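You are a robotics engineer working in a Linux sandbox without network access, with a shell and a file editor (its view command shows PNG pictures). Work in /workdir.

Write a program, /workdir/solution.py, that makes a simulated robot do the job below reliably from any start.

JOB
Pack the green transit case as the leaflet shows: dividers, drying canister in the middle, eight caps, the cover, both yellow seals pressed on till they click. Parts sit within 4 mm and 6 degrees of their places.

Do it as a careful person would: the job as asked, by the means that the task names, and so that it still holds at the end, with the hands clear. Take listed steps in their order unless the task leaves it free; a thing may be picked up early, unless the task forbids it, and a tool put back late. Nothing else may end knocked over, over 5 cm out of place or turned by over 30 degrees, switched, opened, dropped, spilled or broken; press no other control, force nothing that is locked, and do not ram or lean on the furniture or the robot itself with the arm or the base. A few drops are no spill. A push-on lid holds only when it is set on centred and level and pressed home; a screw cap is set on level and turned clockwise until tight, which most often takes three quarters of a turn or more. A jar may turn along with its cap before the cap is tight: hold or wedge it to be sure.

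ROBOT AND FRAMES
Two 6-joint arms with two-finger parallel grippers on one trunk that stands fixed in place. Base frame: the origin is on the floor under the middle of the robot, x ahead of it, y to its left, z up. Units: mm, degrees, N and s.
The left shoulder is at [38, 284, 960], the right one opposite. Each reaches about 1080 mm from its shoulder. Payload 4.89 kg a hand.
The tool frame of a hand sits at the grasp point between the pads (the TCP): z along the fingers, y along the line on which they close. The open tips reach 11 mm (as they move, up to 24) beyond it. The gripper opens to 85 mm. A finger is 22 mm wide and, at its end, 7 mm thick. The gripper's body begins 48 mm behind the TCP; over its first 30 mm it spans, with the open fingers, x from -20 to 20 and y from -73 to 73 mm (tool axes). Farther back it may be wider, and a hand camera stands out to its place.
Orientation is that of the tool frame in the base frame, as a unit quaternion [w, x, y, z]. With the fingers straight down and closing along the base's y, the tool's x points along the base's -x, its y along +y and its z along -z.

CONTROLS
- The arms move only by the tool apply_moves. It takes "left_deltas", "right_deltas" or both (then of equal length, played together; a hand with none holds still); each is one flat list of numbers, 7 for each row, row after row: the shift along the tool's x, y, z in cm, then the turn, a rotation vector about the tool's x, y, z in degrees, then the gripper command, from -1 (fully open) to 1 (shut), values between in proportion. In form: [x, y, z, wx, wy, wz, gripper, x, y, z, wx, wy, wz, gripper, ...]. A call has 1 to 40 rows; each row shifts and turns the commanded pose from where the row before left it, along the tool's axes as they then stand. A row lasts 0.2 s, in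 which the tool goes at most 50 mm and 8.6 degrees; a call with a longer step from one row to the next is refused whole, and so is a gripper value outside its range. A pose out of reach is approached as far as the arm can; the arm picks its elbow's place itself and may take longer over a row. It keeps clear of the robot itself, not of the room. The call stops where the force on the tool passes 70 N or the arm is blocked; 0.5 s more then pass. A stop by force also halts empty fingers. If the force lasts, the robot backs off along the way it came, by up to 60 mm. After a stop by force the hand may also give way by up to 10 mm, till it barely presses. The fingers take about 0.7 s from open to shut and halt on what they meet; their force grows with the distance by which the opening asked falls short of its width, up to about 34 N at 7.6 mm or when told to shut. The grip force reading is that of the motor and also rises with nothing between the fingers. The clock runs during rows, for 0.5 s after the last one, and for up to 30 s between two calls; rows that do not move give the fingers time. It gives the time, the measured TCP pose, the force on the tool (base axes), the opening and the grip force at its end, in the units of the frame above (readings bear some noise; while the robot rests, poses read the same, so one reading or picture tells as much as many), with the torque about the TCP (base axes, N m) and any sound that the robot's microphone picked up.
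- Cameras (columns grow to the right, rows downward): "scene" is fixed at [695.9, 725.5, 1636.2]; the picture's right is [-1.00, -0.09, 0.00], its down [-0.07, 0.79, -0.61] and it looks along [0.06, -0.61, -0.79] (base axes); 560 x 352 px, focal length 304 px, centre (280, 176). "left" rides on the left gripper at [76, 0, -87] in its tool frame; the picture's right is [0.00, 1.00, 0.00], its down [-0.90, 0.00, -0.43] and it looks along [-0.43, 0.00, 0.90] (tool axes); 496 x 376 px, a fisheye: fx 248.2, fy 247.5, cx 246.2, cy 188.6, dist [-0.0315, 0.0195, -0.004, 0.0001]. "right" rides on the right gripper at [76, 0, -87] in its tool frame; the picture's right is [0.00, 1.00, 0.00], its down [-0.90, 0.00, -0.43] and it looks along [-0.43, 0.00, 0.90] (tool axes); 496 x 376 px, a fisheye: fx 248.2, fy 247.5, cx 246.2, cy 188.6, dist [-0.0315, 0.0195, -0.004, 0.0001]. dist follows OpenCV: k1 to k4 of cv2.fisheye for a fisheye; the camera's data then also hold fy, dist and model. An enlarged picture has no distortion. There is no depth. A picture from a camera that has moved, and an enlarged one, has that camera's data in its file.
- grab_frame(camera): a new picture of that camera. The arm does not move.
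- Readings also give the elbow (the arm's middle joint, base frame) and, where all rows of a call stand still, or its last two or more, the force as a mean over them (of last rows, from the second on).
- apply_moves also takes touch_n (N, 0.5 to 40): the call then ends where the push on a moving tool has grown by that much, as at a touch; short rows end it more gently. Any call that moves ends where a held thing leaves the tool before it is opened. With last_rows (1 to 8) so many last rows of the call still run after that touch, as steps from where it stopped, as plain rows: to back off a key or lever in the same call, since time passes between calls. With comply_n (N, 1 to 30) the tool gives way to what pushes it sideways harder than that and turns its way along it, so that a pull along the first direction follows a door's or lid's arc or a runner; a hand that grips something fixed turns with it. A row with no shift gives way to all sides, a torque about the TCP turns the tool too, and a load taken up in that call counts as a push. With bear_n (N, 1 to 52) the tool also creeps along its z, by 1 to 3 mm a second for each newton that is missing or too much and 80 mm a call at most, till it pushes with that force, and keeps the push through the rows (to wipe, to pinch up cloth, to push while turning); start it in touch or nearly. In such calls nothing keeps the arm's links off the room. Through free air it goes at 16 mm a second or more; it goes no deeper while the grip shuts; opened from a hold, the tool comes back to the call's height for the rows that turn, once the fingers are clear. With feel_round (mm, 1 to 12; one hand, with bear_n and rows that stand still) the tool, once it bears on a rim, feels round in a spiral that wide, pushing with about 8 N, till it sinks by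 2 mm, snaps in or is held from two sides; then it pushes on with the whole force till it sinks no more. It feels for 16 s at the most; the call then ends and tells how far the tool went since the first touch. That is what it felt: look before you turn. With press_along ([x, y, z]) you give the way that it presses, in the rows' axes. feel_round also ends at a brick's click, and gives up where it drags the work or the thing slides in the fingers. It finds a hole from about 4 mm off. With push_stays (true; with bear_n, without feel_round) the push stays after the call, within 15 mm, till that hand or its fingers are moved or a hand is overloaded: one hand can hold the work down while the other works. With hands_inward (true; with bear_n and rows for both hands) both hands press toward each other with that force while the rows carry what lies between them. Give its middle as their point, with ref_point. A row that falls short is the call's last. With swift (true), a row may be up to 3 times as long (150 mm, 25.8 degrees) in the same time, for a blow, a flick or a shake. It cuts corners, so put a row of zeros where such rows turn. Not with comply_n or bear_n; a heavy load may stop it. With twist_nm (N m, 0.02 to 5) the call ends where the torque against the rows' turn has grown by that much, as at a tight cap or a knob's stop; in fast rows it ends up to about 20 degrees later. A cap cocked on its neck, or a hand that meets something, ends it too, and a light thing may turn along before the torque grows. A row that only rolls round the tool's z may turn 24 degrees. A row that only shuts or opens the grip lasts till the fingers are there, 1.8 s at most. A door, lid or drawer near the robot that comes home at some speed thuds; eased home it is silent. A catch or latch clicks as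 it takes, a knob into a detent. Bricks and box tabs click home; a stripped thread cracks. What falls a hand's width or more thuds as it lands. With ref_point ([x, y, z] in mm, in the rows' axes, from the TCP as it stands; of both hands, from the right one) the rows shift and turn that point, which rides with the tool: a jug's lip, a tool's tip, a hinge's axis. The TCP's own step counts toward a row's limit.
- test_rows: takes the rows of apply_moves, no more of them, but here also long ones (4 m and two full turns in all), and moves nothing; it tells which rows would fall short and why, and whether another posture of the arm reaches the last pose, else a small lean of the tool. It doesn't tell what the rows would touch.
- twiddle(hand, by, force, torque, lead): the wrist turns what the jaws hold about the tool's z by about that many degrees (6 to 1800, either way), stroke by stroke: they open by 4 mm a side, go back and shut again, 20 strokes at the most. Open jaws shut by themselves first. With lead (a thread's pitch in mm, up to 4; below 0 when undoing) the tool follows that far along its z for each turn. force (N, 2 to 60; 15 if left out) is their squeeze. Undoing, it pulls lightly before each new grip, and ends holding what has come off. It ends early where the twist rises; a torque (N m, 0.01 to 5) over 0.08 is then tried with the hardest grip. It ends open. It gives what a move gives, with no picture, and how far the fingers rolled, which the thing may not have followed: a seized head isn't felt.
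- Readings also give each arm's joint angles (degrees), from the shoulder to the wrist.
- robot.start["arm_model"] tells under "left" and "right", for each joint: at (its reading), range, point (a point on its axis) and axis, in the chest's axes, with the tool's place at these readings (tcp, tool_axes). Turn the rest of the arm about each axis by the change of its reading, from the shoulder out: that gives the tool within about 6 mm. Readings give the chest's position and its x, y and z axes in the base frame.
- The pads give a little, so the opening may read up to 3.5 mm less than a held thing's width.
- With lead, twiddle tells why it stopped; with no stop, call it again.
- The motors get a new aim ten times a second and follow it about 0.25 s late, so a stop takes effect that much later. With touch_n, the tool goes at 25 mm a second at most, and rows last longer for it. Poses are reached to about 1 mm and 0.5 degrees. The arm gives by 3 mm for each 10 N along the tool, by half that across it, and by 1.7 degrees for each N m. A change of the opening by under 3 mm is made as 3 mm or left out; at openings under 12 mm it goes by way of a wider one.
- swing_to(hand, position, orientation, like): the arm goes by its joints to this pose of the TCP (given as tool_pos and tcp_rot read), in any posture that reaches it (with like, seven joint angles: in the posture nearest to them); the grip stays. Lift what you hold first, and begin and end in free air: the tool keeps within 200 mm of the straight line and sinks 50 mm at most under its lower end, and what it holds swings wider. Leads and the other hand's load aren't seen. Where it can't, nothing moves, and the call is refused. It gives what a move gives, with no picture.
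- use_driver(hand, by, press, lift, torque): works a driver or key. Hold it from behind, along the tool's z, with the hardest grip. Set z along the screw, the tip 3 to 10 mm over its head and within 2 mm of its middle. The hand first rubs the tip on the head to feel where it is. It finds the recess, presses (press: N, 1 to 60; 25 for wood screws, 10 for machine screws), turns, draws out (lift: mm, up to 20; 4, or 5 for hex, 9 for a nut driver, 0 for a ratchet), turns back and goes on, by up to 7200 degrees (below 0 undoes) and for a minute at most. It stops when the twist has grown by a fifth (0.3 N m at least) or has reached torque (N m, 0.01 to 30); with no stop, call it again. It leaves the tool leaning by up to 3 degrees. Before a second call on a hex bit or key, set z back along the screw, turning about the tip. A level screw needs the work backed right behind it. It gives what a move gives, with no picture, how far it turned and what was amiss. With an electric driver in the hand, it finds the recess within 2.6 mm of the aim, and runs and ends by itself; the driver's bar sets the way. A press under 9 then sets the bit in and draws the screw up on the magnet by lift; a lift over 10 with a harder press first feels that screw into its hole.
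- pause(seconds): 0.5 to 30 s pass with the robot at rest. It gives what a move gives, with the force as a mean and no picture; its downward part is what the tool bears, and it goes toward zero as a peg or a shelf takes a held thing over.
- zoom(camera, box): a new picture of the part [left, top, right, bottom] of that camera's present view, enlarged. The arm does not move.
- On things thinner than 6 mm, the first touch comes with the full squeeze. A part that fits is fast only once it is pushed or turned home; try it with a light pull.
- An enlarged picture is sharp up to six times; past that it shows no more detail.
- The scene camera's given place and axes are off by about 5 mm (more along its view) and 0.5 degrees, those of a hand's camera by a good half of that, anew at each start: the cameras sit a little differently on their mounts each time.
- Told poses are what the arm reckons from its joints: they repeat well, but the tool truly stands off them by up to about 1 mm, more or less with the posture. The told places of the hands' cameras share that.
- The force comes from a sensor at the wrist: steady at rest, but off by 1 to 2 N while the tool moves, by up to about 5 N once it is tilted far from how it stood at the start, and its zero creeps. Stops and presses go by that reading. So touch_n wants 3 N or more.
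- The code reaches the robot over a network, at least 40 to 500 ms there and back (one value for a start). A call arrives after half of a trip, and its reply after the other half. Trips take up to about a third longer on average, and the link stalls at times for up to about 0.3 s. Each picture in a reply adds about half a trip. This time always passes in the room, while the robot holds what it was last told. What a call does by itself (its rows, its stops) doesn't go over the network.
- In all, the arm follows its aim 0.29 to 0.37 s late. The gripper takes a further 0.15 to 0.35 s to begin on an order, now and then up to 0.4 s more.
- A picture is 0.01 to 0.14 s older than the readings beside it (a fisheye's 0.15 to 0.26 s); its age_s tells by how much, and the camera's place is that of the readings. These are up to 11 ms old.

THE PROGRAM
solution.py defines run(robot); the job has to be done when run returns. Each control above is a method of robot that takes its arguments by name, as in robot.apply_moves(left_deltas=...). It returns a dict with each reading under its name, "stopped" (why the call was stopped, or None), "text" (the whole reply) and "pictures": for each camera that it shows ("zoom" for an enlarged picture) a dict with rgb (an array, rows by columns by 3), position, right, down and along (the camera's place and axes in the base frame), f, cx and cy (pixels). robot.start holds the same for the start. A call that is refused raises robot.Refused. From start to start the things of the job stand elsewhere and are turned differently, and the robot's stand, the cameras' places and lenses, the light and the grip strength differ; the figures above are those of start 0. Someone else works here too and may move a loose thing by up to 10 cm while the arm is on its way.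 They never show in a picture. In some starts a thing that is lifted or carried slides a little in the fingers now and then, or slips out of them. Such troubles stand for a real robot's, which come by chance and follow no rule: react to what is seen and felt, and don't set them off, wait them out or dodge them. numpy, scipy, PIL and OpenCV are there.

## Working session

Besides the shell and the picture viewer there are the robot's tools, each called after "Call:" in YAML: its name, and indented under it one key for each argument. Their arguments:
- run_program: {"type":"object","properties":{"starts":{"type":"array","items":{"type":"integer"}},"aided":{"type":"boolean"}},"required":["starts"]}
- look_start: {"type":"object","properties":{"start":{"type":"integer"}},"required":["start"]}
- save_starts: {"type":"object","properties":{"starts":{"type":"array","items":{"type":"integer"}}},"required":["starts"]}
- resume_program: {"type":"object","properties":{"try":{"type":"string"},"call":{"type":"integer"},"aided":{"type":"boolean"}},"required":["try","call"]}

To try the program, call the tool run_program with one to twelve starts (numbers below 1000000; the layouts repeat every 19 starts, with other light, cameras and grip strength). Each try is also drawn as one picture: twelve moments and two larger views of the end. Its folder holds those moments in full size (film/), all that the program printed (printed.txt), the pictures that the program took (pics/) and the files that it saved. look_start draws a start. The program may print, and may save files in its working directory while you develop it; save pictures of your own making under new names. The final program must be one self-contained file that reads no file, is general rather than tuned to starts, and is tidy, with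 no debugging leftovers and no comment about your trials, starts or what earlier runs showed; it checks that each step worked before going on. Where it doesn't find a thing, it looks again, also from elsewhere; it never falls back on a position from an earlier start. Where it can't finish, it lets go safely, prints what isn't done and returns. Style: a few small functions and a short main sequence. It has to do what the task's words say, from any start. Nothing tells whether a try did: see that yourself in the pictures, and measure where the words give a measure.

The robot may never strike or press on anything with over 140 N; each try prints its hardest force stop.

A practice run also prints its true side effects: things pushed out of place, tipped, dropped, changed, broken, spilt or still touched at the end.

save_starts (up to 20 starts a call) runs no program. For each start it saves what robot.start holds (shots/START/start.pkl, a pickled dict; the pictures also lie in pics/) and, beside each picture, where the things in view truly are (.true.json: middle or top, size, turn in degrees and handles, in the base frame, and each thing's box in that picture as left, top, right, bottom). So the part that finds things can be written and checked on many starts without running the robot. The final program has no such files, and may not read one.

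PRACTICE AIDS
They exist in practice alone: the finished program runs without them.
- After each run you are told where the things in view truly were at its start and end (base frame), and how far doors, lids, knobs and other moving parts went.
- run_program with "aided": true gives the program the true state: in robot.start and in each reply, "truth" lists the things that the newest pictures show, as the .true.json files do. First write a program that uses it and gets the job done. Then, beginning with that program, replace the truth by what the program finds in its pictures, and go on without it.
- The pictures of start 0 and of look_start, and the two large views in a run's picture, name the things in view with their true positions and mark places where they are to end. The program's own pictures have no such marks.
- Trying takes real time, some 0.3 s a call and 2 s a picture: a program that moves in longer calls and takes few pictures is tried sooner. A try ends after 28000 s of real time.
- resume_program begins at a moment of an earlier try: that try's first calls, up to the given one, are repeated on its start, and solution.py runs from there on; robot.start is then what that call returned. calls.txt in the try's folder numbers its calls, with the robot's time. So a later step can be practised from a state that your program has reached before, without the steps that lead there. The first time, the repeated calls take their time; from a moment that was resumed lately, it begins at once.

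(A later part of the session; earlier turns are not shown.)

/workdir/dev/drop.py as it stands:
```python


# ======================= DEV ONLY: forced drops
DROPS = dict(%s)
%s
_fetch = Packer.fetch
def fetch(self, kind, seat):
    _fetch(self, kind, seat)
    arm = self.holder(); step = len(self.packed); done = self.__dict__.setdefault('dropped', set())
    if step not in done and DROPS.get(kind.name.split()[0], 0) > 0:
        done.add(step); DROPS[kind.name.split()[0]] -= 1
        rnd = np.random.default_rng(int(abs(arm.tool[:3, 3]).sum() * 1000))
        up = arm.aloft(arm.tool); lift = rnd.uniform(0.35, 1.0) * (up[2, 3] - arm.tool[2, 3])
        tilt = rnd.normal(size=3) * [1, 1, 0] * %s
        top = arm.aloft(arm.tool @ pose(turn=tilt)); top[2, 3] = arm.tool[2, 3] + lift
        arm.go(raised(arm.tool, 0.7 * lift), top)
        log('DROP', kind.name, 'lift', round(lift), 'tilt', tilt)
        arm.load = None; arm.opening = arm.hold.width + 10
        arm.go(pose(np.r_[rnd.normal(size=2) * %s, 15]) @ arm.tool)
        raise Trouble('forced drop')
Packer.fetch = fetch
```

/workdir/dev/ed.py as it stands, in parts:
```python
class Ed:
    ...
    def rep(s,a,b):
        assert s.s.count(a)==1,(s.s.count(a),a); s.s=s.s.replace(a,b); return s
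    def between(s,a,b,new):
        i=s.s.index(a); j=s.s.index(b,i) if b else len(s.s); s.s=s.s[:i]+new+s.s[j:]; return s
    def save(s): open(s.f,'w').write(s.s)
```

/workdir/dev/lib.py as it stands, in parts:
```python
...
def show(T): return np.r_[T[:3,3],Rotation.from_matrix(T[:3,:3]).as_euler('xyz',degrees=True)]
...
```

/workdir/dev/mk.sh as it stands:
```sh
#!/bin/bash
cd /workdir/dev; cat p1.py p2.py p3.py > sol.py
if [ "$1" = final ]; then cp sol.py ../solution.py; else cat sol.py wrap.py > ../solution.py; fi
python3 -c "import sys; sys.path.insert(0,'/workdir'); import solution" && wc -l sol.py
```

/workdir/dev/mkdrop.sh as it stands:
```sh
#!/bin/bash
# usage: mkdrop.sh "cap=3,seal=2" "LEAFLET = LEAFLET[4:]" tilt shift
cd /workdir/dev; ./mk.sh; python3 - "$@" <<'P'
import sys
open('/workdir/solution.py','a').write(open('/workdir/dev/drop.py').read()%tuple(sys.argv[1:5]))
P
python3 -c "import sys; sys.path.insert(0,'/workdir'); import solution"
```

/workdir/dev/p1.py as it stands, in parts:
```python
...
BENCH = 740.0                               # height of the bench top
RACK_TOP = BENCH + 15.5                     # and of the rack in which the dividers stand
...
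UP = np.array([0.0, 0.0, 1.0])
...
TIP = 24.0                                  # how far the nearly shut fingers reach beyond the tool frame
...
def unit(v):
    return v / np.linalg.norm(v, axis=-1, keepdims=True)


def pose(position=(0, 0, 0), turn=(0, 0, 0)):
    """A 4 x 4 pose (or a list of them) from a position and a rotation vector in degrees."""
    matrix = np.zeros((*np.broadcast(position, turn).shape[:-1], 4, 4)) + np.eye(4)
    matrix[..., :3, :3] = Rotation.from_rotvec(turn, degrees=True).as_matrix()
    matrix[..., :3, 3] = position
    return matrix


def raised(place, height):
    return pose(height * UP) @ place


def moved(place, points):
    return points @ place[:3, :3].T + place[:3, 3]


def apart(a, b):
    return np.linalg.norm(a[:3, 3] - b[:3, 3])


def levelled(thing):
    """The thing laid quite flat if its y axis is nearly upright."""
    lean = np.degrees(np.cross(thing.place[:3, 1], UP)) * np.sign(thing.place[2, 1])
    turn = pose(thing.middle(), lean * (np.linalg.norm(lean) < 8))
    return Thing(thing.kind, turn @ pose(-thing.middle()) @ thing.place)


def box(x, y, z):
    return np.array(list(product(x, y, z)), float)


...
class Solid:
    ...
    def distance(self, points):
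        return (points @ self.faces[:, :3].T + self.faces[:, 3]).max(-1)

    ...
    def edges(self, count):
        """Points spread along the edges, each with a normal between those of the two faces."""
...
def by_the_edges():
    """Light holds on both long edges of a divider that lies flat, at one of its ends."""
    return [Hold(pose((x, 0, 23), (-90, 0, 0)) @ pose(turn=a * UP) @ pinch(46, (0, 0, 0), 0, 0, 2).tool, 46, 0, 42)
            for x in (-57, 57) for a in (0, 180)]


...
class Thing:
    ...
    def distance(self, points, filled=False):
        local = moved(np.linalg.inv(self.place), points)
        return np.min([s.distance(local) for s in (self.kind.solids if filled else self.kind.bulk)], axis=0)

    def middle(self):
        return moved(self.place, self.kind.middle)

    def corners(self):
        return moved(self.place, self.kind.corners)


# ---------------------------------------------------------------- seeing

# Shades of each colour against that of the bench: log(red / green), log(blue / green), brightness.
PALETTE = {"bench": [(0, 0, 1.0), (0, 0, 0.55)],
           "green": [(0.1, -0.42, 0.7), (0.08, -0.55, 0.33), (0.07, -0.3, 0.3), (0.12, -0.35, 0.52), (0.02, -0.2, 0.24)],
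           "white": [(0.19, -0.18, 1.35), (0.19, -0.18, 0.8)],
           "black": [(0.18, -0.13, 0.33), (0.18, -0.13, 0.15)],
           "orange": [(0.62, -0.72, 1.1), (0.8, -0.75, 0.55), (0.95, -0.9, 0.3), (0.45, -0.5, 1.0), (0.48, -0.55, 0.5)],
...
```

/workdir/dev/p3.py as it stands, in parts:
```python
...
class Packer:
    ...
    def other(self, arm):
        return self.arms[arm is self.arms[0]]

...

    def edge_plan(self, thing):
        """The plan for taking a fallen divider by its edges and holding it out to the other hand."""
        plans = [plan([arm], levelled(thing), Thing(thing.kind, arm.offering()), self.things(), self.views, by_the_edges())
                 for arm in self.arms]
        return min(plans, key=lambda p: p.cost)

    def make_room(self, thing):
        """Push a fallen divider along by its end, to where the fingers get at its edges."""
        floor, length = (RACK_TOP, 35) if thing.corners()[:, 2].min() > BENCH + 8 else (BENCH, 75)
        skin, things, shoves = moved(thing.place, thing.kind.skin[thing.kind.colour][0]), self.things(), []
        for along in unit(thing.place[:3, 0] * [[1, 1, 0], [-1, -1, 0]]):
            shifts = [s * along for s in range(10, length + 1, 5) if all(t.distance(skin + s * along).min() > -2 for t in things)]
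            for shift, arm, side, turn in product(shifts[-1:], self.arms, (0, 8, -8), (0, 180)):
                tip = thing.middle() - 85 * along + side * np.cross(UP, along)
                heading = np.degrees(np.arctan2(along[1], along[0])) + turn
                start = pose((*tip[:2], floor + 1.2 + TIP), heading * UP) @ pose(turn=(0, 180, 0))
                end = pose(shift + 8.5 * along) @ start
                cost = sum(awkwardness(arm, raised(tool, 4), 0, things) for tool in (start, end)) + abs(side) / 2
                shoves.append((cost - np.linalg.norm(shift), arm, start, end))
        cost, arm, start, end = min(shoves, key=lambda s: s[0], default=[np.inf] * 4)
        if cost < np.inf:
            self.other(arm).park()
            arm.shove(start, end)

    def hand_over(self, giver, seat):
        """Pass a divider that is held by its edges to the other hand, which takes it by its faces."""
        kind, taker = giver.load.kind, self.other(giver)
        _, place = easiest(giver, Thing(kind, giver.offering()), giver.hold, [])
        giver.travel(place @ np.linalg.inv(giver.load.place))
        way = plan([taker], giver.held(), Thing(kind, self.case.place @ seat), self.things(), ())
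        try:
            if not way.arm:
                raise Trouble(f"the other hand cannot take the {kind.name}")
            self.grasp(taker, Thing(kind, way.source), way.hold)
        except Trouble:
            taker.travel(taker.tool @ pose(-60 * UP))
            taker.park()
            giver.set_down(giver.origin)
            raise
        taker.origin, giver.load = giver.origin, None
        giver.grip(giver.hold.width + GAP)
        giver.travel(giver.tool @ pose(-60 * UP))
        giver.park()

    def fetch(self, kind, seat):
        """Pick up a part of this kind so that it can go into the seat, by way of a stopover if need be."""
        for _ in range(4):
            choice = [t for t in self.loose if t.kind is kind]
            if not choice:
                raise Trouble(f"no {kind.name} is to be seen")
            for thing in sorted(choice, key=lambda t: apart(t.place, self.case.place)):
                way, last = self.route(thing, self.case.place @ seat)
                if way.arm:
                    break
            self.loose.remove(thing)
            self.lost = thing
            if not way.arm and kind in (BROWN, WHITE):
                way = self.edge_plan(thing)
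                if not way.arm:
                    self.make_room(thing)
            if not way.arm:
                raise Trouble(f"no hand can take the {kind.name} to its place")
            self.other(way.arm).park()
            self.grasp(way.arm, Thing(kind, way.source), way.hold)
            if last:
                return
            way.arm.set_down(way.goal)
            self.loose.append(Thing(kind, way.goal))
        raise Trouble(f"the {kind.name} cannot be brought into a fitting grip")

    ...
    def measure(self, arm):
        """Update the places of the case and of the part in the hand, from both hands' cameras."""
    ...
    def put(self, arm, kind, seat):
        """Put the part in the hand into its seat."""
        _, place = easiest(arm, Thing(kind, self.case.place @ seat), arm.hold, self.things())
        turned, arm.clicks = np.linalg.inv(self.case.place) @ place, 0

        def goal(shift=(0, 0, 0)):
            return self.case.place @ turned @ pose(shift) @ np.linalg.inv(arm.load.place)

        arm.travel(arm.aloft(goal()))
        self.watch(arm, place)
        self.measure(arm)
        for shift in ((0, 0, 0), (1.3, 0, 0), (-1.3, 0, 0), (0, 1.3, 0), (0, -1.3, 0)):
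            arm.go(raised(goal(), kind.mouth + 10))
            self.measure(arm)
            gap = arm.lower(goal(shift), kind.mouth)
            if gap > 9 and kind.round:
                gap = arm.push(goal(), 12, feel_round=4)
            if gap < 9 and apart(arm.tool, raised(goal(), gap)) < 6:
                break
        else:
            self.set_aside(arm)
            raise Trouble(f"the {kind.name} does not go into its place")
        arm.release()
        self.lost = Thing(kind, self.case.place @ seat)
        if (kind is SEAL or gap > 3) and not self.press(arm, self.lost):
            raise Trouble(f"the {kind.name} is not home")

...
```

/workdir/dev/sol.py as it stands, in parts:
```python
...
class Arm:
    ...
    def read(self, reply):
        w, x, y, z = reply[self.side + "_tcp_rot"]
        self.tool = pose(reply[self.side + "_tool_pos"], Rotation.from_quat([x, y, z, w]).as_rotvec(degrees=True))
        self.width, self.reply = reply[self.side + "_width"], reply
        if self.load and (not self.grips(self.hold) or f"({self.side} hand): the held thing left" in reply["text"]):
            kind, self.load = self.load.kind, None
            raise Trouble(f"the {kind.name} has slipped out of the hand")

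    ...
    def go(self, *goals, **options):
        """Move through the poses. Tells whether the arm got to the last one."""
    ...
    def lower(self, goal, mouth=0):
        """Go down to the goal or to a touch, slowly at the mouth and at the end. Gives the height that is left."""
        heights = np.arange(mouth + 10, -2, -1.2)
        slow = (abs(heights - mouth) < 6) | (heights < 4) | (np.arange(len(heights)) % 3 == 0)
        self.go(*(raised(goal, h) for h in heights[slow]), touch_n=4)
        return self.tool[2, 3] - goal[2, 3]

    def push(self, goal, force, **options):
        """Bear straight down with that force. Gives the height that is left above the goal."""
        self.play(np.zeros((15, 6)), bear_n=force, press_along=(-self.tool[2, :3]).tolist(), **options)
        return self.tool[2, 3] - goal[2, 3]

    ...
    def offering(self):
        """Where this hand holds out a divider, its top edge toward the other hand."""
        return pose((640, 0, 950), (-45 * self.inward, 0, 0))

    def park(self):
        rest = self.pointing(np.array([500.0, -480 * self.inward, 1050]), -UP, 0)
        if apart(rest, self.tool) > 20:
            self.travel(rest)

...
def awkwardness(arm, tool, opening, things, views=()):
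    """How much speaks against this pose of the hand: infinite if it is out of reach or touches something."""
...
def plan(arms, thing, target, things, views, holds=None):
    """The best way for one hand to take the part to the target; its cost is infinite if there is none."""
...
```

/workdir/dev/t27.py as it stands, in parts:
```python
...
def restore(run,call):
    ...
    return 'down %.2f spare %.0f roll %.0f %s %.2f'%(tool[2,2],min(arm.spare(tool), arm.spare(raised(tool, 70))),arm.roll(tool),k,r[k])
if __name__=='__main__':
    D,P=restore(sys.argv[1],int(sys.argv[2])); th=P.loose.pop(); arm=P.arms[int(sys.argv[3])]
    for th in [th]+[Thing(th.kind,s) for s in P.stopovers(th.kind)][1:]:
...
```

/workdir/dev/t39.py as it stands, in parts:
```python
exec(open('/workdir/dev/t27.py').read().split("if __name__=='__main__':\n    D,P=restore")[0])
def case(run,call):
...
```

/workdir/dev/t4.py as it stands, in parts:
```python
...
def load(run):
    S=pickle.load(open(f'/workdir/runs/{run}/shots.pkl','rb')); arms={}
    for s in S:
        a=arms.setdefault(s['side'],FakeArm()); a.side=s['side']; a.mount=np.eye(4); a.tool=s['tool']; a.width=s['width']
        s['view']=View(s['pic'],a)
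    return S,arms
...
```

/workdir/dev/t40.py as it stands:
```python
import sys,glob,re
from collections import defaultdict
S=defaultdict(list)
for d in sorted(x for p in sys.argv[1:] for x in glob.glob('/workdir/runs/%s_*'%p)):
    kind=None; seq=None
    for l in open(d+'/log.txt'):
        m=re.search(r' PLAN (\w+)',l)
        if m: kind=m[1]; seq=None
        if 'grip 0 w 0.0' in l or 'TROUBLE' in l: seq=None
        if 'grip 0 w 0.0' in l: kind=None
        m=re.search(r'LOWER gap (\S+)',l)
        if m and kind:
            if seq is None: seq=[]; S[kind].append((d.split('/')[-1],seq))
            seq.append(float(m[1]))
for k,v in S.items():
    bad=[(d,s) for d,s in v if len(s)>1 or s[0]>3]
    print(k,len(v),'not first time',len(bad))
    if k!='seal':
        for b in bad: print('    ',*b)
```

View /workdir/dev/a.png

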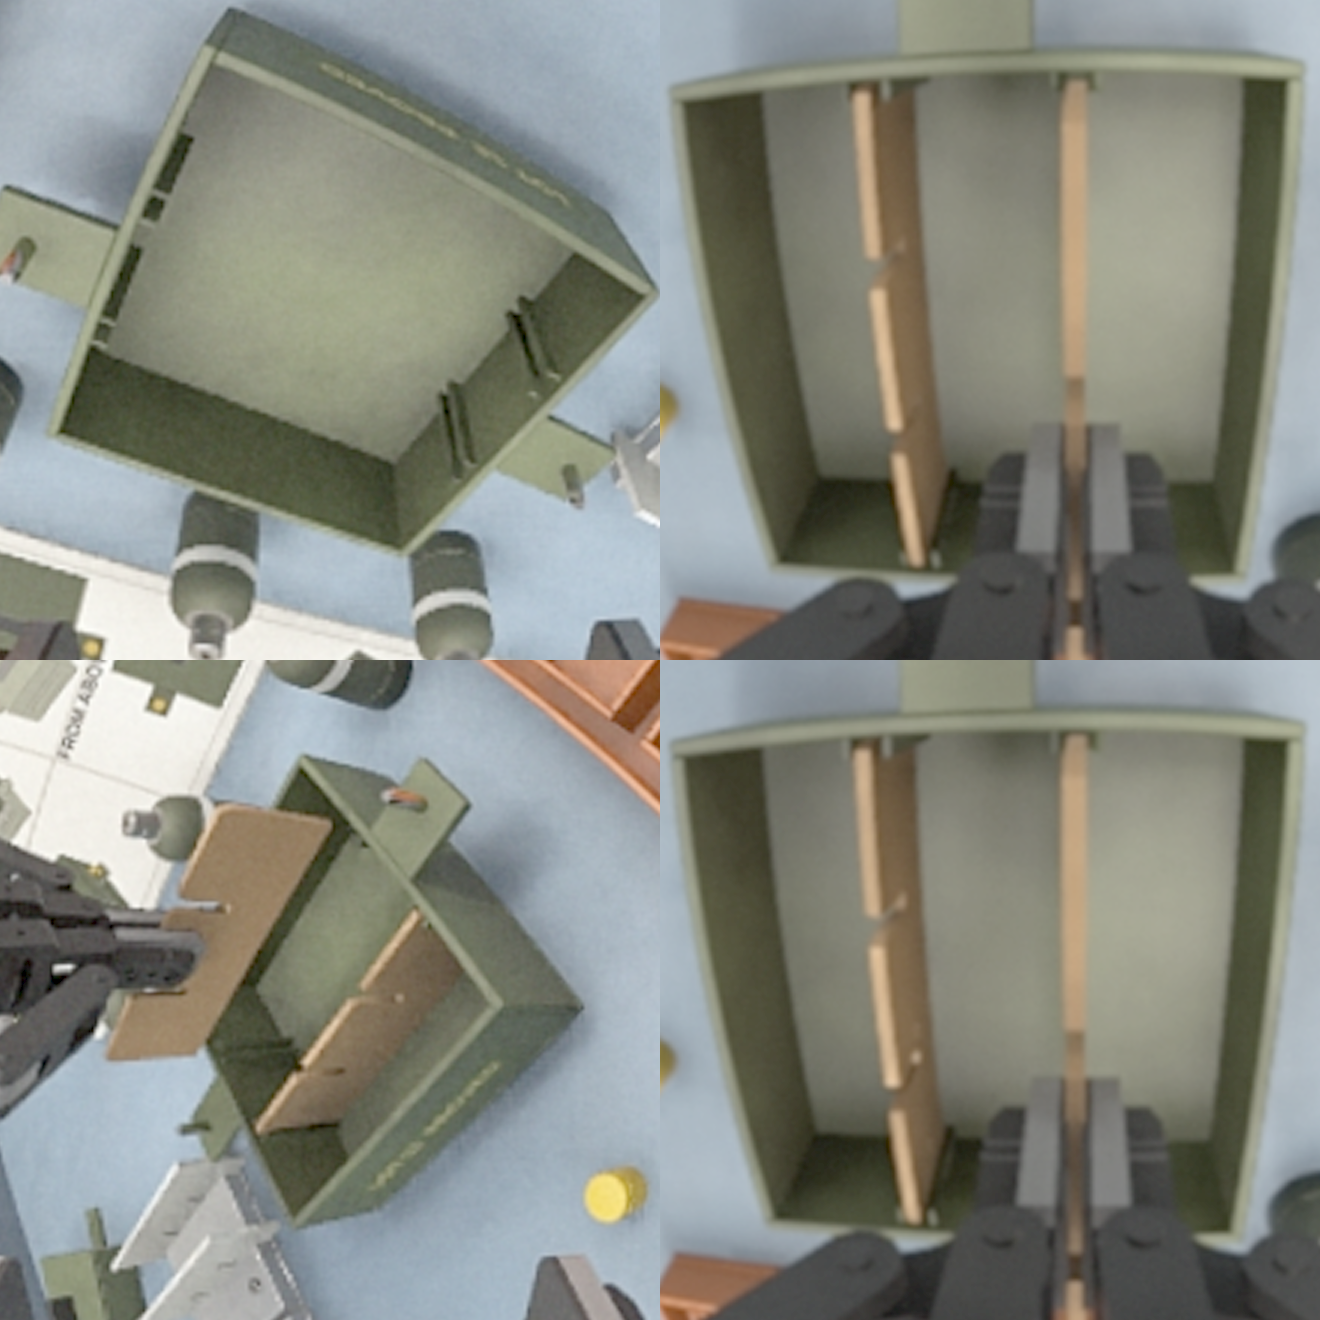

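```bash
cd /workdir/dev; python3 t40.py 012 013 016 017 018 019 020 021
```

```text
canister 15 not first time 2
     013_start15 [68.9, 56.8, 56.8, 57.6, 57.5]
     013_start15 [64.1, 64.1, 64.1, 64.1, 64.2]
cap 98 not first time 2
     013_start15 [70.4, 68.7, 68.5, 68.6, 68.6]
     013_start15 [4.6]
cover 19 not first time 2
     018_start40 [26.4, 17.8, 24.7, 23.7, 24.8]
     018_start40 [20.1]
seal 46 not first time 34
brown 62 not first time 23
     018_start35 [27.3, 45.8, -0.4]
     018_start42 [47.0, 47.3, -0.5]
     018_start43 [22.4, -0.1]
     018_start53 [31.9, 11.6, 46.8, 38.5, -0.4]
     019_start2 [8.1]
     019_start2 [8.7]
     019_start2 [8.9]
     019_start2 [8.7]
     019_start2 [8.8]
     019_start4 [48.3, 33.5, 0.8]
     019_start4 [3.1]
     019_start5 [5.1]
     019_start5 [5.1]
     019_start5 [5.4]
     019_start5 [5.1]
     019_start5 [5.4]
     020_start2 [3.3]
     020_start2 [3.2]
     020_start2 [3.1]
     020_start4 [5.3]
     021_start2 [47.4, 6.5]
     021_start7 [47.6, 47.8, 48.1, 47.4, 47.4]
     021_start9 [45.8, 32.4, 47.2, 10.8, 42.5]
white 33 not first time 2
     020_start5 [36.2, 47.4, 1.9]
     021_start5 [3.3]
```

```bash
cd /workdir/dev; python3 - <<'E'
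from ed import Ed
e=Ed('p1.py')
e.between('def levelled(thing):','def box(x, y, z):','').rep('''        return moved(self.place, self.kind.corners)

''','''        return moved(self.place, self.kind.corners)

    def levelled(self):
        """A fallen divider laid quite flat, as low as its lowest corner."""
        along, normal = unit(self.place[:3, 0] * [1, 1, 0]), np.copysign(1, self.place[2, 1]) * UP
        place = pose((*self.middle()[:2], self.corners()[:, 2].min() + 1.5))
        place[:3, :3] = np.column_stack([along, normal, np.cross(along, normal)])
        return Thing(self.kind, place @ pose(-self.kind.middle))

''').rep('''.tool, 46, 0, 42)
            for x in (-57, 57) for a in (0, 180)]''','''.tool, 46, cost, 42)
            for x, cost in ((-57, 0), (57, 0), (-65, 4), (65, 4)) for a in (0, 180)]''').save()
e=Ed('p3.py')
e.between('    def edge_plan(self, thing):','    def hand_over(self','''    def edge_plan(self, thing):
        """The plan for taking a fallen divider by its edges and holding it out to the other hand."""
        thing = thing.levelled() if abs(thing.place[2, 1]) > 0.99 else thing
        plans = [plan([arm], thing, Thing(thing.kind, arm.offering()), self.things(), self.views, by_the_edges())
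                 for arm in self.arms]
        return min(plans, key=lambda p: p.cost)

    def make_room(self, thing):
        """Push a fallen divider along or across, to where it lies flat and the fingers get at its edges."""
        flat, things, shoves = thing.levelled(), self.things(), []
        face = moved(flat.place, box(range(-66, 67, 6), (0,), range(1, 46, 4)))
        for (axis, half), sign in product(((0, 65.5), (2, 23)), (1, -1)):
            along, edge = sign * flat.place[:3, axis], thing.middle() - sign * half * thing.place[:3, axis]
            edge[2] = 1.2 + TIP + (RACK_TOP if edge[2] > BENCH + 8 else BENCH)
            for shift in np.outer((20, 35, 50), along):
                if min(t.distance(face + shift).min() for t in things) < -1.5:
                    break
                outlook = min(self.edge_plan(Thing(thing.kind, pose(shift) @ flat.place)).cost, 100)
                for arm, side, turn in product(self.arms, (0, 8, -8), (0, 180)):
                    heading = np.degrees(np.arctan2(along[1], along[0])) + turn
                    start = pose(edge, heading * UP) @ pose(turn=(0, 180, 0)) @ pose((0, side, 0))
                    ends = pose(-19.5 * along) @ start, pose(shift - 11 * along) @ start
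                    cost = sum(awkwardness(arm, raised(tool, 4), 0, things) for tool in ends)
                    shoves.append((outlook + cost + abs(side) / 2, arm, ends))
        cost, arm, ends = min(shoves, key=lambda s: s[0], default=[np.inf] * 3)
        if cost < np.inf:
            self.other(arm).park()
            arm.shove(*ends)

''').rep('''key=lambda t: apart(t.place, self.case.place)):
                way, last''','''key=lambda t: (t.place[2, 2] < 0.9, apart(t.place, self.case.place))):
                way, last''').rep('''        for shift in ((0, 0, 0), (1.3, 0, 0), (-1.3, 0, 0), (0, 1.3, 0), (0, -1.3, 0)):
            arm.go(raised(goal(), kind.mouth + 10))
            self.measure(arm)
            gap = arm.lower(goal(shift), kind.mouth)
            if gap > 9 and kind.round:
                gap = arm.push(goal(), 12, feel_round=4)
''','''        for shift in ((0, 0), (0.8, 0), (-0.8, 0), (0, 1.3), (0, -1.3), (1.7, 0), (-1.7, 0)):
            arm.go(raised(goal(), kind.mouth + 10))
            self.measure(arm)
            gap = arm.lower(goal(*shift), kind.mouth)
            if gap > 9 and kind.round:
                gap = arm.push(goal(), 12, feel_round=4)
            elif 3 < gap < kind.mouth - 13:
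                gap = arm.push(goal(), 10)
''').rep('''        def goal(shift=(0, 0, 0)):
            return self.case.place @ turned @ pose(shift) @ np.linalg.inv(arm.load.place)''','''        def goal(x=0, y=0):
            return self.case.place @ turned @ pose((x, y, 0)) @ np.linalg.inv(arm.load.place)''').save()
E
cat ed.py; grep -n "^def box" -B6 p1.py | head -12
cat > t37.py <<'E'
exec(open('/workdir/dev/t27.py').read().split("if __name__=='__main__':\n    D,P=restore")[0])
def shove(s,t,e): print('   shove',s.side,show(t),e[:3,3]-t[:3,3]); global SH; SH=(e[:3,3]-t[:3,3])*(1-8.5/apart(t,e))
Arm.shove=shove; Arm.park=lambda s:None
for arg in sys.argv[1:]:
    run,call=arg.split(','); D,P=restore(run,int(call)); th=P.loose.pop(); print(arg,th.kind.name,show(th.place)); t=time.time()
    P.loose=[x for x in P.loose if x.kind is not th.kind]
    w=P.edge_plan(th)
    if not w.arm:
        SH=np.zeros(3); P.make_room(th); w=P.edge_plan(Thing(th.kind,pose(SH)@th.levelled().place))
    print('   ',w.cost,w.arm and (w.arm.side,show(w.source@w.hold.tool)),'%.0fs'%(time.time()-t))
E
grep -h "SEARCH found" ../runs/021*/log.txt -H | grep -v "tilt 0" | cut -c1-120 | awk -F: '!s[$1]++ || s[$1]<5'
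```

```text
class Ed:
    def __init__(s,f): s.f='/workdir/dev/'+f; s.s=open(s.f).read()
    def rep(s,a,b):
        assert s.s.count(a)==1,(s.s.count(a),a); s.s=s.s.replace(a,b); return s
    def between(s,a,b,new):
        i=s.s.index(a); j=s.s.index(b,i) if b else len(s.s); s.s=s.s[:i]+new+s.s[j:]; return s
    def save(s): open(s.f,'w').write(s.s)
48-
49-
50-def apart(a, b):
51-    return np.linalg.norm(a[:3, 3] - b[:3, 3])
52-
53-
54:def box(x, y, z):
../runs/021_start11/log.txt:67 t241 SEARCH found [702.6  55.5 744.7   4.6   0.6 -90.1]err [-0.3 -0.7  0.6] yaw -90.0 til
../runs/021_start11/log.txt:119 t395 SEARCH found [655.5  77.8 757.1  88.4  -0.9  91.5]err [-0.5 -0.6  0.8] yaw -89.0 ti
../runs/021_start11/log.txt:183 t591 SEARCH found [804.2  79.9 760.2 114.2  -0.3  90.2]err [ 0.2  0.1 -0.2] yaw -90.0 ti
../runs/021_start11/log.txt:231 t751 SEARCH found [814.2   3.8 743.8  92.7  -0.7  92.8]err [ 0.1 -0.   1.7] yaw -87.0 ti
../runs/021_start13/log.txt:67 t210 SEARCH found [711.6 170.1 758.5  92.3   0.6 -90.7]err [-1.4  0.4  0.6] yaw -91.0 til
../runs/021_start13/log.txt:120 t343 SEARCH found [703.  170.8 757.3  86.6   0.7 -92.1]err [-0.9  0.6  1.7] yaw -92.0 ti
../runs/021_start13/log.txt:184 t505 SEARCH found [793.6 170.7 757.7 -89.8  -0.6  90. ]err [-0.4  0.6  0.8] yaw -90.0 ti
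../runs/021_start13/log.txt:237 t642 SEARCH found [782.4 171.9 757.9 -89.2  -0.6  88.8]err [-0.6  0.4  1.2] yaw -91.0 ti
../runs/021_start2/log.txt:67 t230 SEARCH found [763.1 134.4 757.6  90.1   0.8 -87.6]err [0.1 0.5 0.5] yaw -88.0 tilt 90
../runs/021_start2/log.txt:128 t400 SEARCH found [765.4 132.  757.5  89.1   0.7 -89. ]err [-0.6  0.6  0.8] yaw -89.0 til
../runs/021_start2/log.txt:192 t586 SEARCH found [867.3 121.7 743.2  92.4  -0.8  90. ]err [0.3 0.6 1.2] yaw -90.0 tilt 9
../runs/021_start2/log.txt:240 t735 SEARCH found [867.   46.5 744.5  93.2  -1.   90.3]err [-0.   0.7  2.2] yaw -90.0 til
../runs/021_start5/log.txt:67 t214 SEARCH found [754.  120.3 756.9  89.4  -0.3 -90.1]err [ 0.  -0.7  0.2] yaw -90.0 tilt
../runs/021_start5/log.txt:119 t350 SEARCH found [756.3 118.7 756.8  86.7   0.1 -89.4]err [ 0.4 -0.5  1.2] yaw -90.0 til
../runs/021_start5/log.txt:183 t514 SEARCH found [827.9 118.  758.1  91.2  -0.1  90.3]err [-0.1  0.1  0.7] yaw -90.0 til
../runs/021_start5/log.txt:240 t667 SEARCH found [855.4  97.4 758.4 112.5   0.3  89.5]err [-0.3  0.1 -1.4] yaw -90.0 til
../runs/021_start7/log.txt:220 t668 SEARCH found [801.1 174.9 761.  115.7   0.   90.1]err [-1.2 -0.1  0.1] yaw -90.0 til
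../runs/021_start7/log.txt:268 t819 SEARCH found [810.4 106.3 743.6  92.6   0.1  90. ]err [-0.7  0.3  1.5] yaw -90.0 til
../runs/021_start7/log.txt:297 t919 SEARCH found [811.1 100.3 744.   92.7  -0.3  90.3]err [-0.9 -0.6  2. ] yaw -90.0 til
../runs/021_start7/log.txt:326 t1023 SEARCH found [811.5  96.9 744.4  92.6  -0.2  90.1]err [-1.5 -0.   2.3] yaw -90.0 ti
../runs/021_start9/log.txt:67 t212 SEARCH found [704.4 124.7 758.3 -91.4  -0.6  90.3]err [-0.6  0.6  0.7] yaw -90.0 tilt
../runs/021_start9/log.txt:161 t439 SEARCH found [685.3 126.  757.2  85.9   0.7 -91. ]err [0.4 0.4 1.9] yaw -91.0 tilt 9
../runs/021_start9/log.txt:225 t611 SEARCH found [ 807.7  123.   758.7 -111.7    0.4  -89.8]err [0.1 0.1 0.2] yaw -90.0 
../runs/021_start9/log.txt:273 t753 SEARCH found [811.8  47.9 743.6 -92.1   0.5 -89.2]err [-0.2  0.2  1.7] yaw -89.0 til
```

```bash
cd /workdir/dev; export OMP_NUM_THREADS=1; (python3 t37.py 021_start11,183 021_start2,192 021_start5,240 021_start7,220 021_start9,225 021_start7,268 > o1.txt & python3 t37.py 020_start2,119 020_start5,67 015_start2,67 015_start5,67 018_start42,131 021_start2,240 > o2.txt; wait); cat o1.txt o2.txt
```

```text
021_start11,183 white divider [804.2  79.9 760.2 114.2  -0.3  90.2]
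   shove left [825.48  -4.98 780.7  180.     0.    90.2 ] [-0.15 43.5   0.  ]
    2.8019875788666084 ('left', array([824.86, 172.02, 763.13, 180.  ,   0.  , -89.8 ])) 0s
021_start2,192 white divider [867.3 121.7 743.2  92.4  -0.8  90. ]
    13.27492075517155 ('left', array([890.28,  56.71, 762.36, 180.  ,   0.  , -90.  ])) 0s
021_start5,240 white divider [855.4  97.4 758.4 112.5   0.3  89.5]
   shove left [835.9   97.57 780.7  180.     0.   179.5 ] [43.5  -0.38  0.  ]
    5.320055195298731 ('left', array([912.14, 153.86, 762.57, 180.  ,   0.  , -90.5 ])) 0s
021_start7,220 white divider [801.1 174.9 761.  115.7   0.   90.1]
   shove left [ 781.6   174.87  780.7  -180.      0.   -179.9 ] [58.5  0.1  0. ]
    2.664508281452423 ('left', array([871.73, 232.02, 763.2 , 180.  ,   0.  , -89.9 ])) 0s
021_start9,225 white divider [ 807.7  123.   758.7 -111.7    0.4  -89.8]
   shove left [829.37  38.14 780.7  180.     0.    90.2 ] [-0.2 58.5  0. ]
    2.4677217905978677 ('left', array([828.7 , 230.13, 763.34, 180.  ,   0.  , -89.8 ])) 0s
021_start7,268 white divider [810.4 106.3 743.6  92.6   0.1  90. ]
   shove left [875.85 106.3  765.2  180.     0.   180.  ] [-28.5   0.    0. ]
    inf None 0s
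020_start2,119 brown divider [699.1 118.8 762.8 118.8   0.5 -89.8]
   shove left [ 639.29  118.78  765.2  -180.      0.   -179.8 ] [28.5  0.1  0. ]
    10.92991108551782 ('left', array([699.17,  53.9 , 762.27, 180.  ,   0.  ,  90.2 ])) 1s
020_start5,67 brown divider [745.6 121.1 757.8  90.7  -0.2  87.6]
   shove right [ 765.02   35.21  780.7  -180.      0.    -92.4 ] [ 2.45 58.45  0.  ]
    2.6709083125432587 ('left', array([ 773.06,  227.04,  779.02, -180.  ,    0.  ,  -92.4 ])) 1s
015_start2,67 brown divider [754.9 129.  757.2  90.5   0.6 -89.3]
    6.230171286419266 ('left', array([731.21, 185.72, 778.13, 180.  ,   0.  ,  90.7 ])) 0s
015_start5,67 brown divider [749.9 123.1 756.3  86.7  -0.6  90.3]
   shove right [773.31  38.21 780.7  180.     0.   -89.7 ] [-0.23 43.5   0.  ]
    3.854044804106876 ('left', array([772.38, 215.21, 777.62, 180.  ,   0.  ,  90.3 ])) 0s
018_start42,131 white divider [838.9 178.7 758.6 -92.    0.2 -89.6]
    8.150459447956099 ('left', array([861.43, 243.86, 778.77, 180.  ,   0.  , -89.6 ])) 0s
021_start2,240 white divider [867.   46.5 744.5  93.2  -1.   90.3]
   shove left [ 889.52  131.63  765.2  -180.      0.     90.3 ] [  0.31 -58.5    0.  ]
    7.1650539156881825 ('left', array([889.93,  53.64, 762.79, 180.  ,   0.  , -89.7 ])) 0s
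```

```bash
cd /workdir/dev; export OMP_NUM_THREADS=1; python3 - <<'E'
from ed import Ed
Ed('p3.py').rep("face = moved(flat.place, box(","face = moved(raised(flat.place, 4), box(").save()
E
(python3 t37.py 021_start11,183 021_start5,240 021_start7,220 021_start9,225 021_start7,268 021_start11,231 021_start9,273 > o1.txt & python3 t37.py 020_start2,119 020_start5,67 015_start5,67 021_start2,240 > o2.txt; wait); cat o1.txt o2.txt
```

```text
021_start11,183 white divider [804.2  79.9 760.2 114.2  -0.3  90.2]
   shove left [ 784.7    79.83  780.7  -180.      0.   -179.8 ] [58.5  0.2  0. ]
    2.8078082409305307 ('left', array([874.98, 137.2 , 763.13, 180.  ,   0.  , -89.8 ])) 0s
021_start5,240 white divider [855.4  97.4 758.4 112.5   0.3  89.5]
   shove left [835.9   97.57 780.7  180.     0.   179.5 ] [43.5  -0.38  0.  ]
    5.320055195298731 ('left', array([912.14, 153.86, 762.57, 180.  ,   0.  , -90.5 ])) 0s
021_start7,220 white divider [801.1 174.9 761.  115.7   0.   90.1]
   shove left [ 781.6   174.87  780.7  -180.      0.   -179.9 ] [58.5  0.1  0. ]
    2.664508281452423 ('left', array([871.73, 232.02, 763.2 , 180.  ,   0.  , -89.9 ])) 0s
021_start9,225 white divider [ 807.7  123.   758.7 -111.7    0.4  -89.8]
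   shove left [ 788.2   122.93  780.7  -180.      0.   -179.8 ] [58.5  0.2  0. ]
    2.4890680514189327 ('left', array([878.87, 180.31, 763.34, 180.  ,   0.  , -89.8 ])) 0s
021_start7,268 white divider [810.4 106.3 743.6  92.6   0.1  90. ]
    inf None 0s
021_start11,231 white divider [814.2   3.8 743.8  92.7  -0.7  92.8]
   shove left [ 794.33   10.84  765.2  -180.      0.   -177.2 ] [43.45  2.12  0.  ]
    3.9751183941539057 ('left', array([869.32,  63.58, 762.83, 180.  ,   0.  , -87.2 ])) 0s
021_start9,273 white divider [811.8  47.9 743.6 -92.1   0.5 -89.2]
   shove left [ 792.19   55.63  765.2  -180.      0.   -179.2 ] [58.49  0.82  0.  ]
    3.2353627323120686 ('left', array([883.98, 105.92, 763.34, 180.  ,   0.  , -89.2 ])) 0s
020_start2,119 brown divider [699.1 118.8 762.8 118.8   0.5 -89.8]
   shove left [ 718.6   118.87  780.7   180.      0.   -179.8 ] [-58.5  -0.2   0. ]
    18.29348376919956 ('left', array([628.75, 175.65, 762.27, 180.  ,   0.  ,  90.2 ])) 0s
020_start5,67 brown divider [745.6 121.1 757.8  90.7  -0.2  87.6]
   shove right [ 765.02   35.21  780.7  -180.      0.    -92.4 ] [ 2.45 58.45  0.  ]
    2.6709083125432587 ('left', array([ 773.06,  227.04,  779.02, -180.  ,    0.  ,  -92.4 ])) 0s
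015_start5,67 brown divider [749.9 123.1 756.3  86.7  -0.6  90.3]
   shove right [773.31  38.21 780.7  180.     0.   -89.7 ] [-0.23 43.5   0.  ]
    3.854044804106876 ('left', array([772.38, 215.21, 777.62, 180.  ,   0.  ,  90.3 ])) 0s
021_start2,240 white divider [867.   46.5 744.5  93.2  -1.   90.3]
   shove left [ 847.46   54.4   765.2  -180.      0.   -179.7 ] [28.5   0.15  0.  ]
    7.02503703795944 ('left', array([909.66, 103.75, 762.79, 180.  ,   0.  , -89.7 ])) 0s
```

```bash
cd /workdir/dev; ./mkdrop.sh "brown=1,white=2" "LEAFLET = LEAFLET[:4]" 6 8
```

```text
1121 sol.py
```

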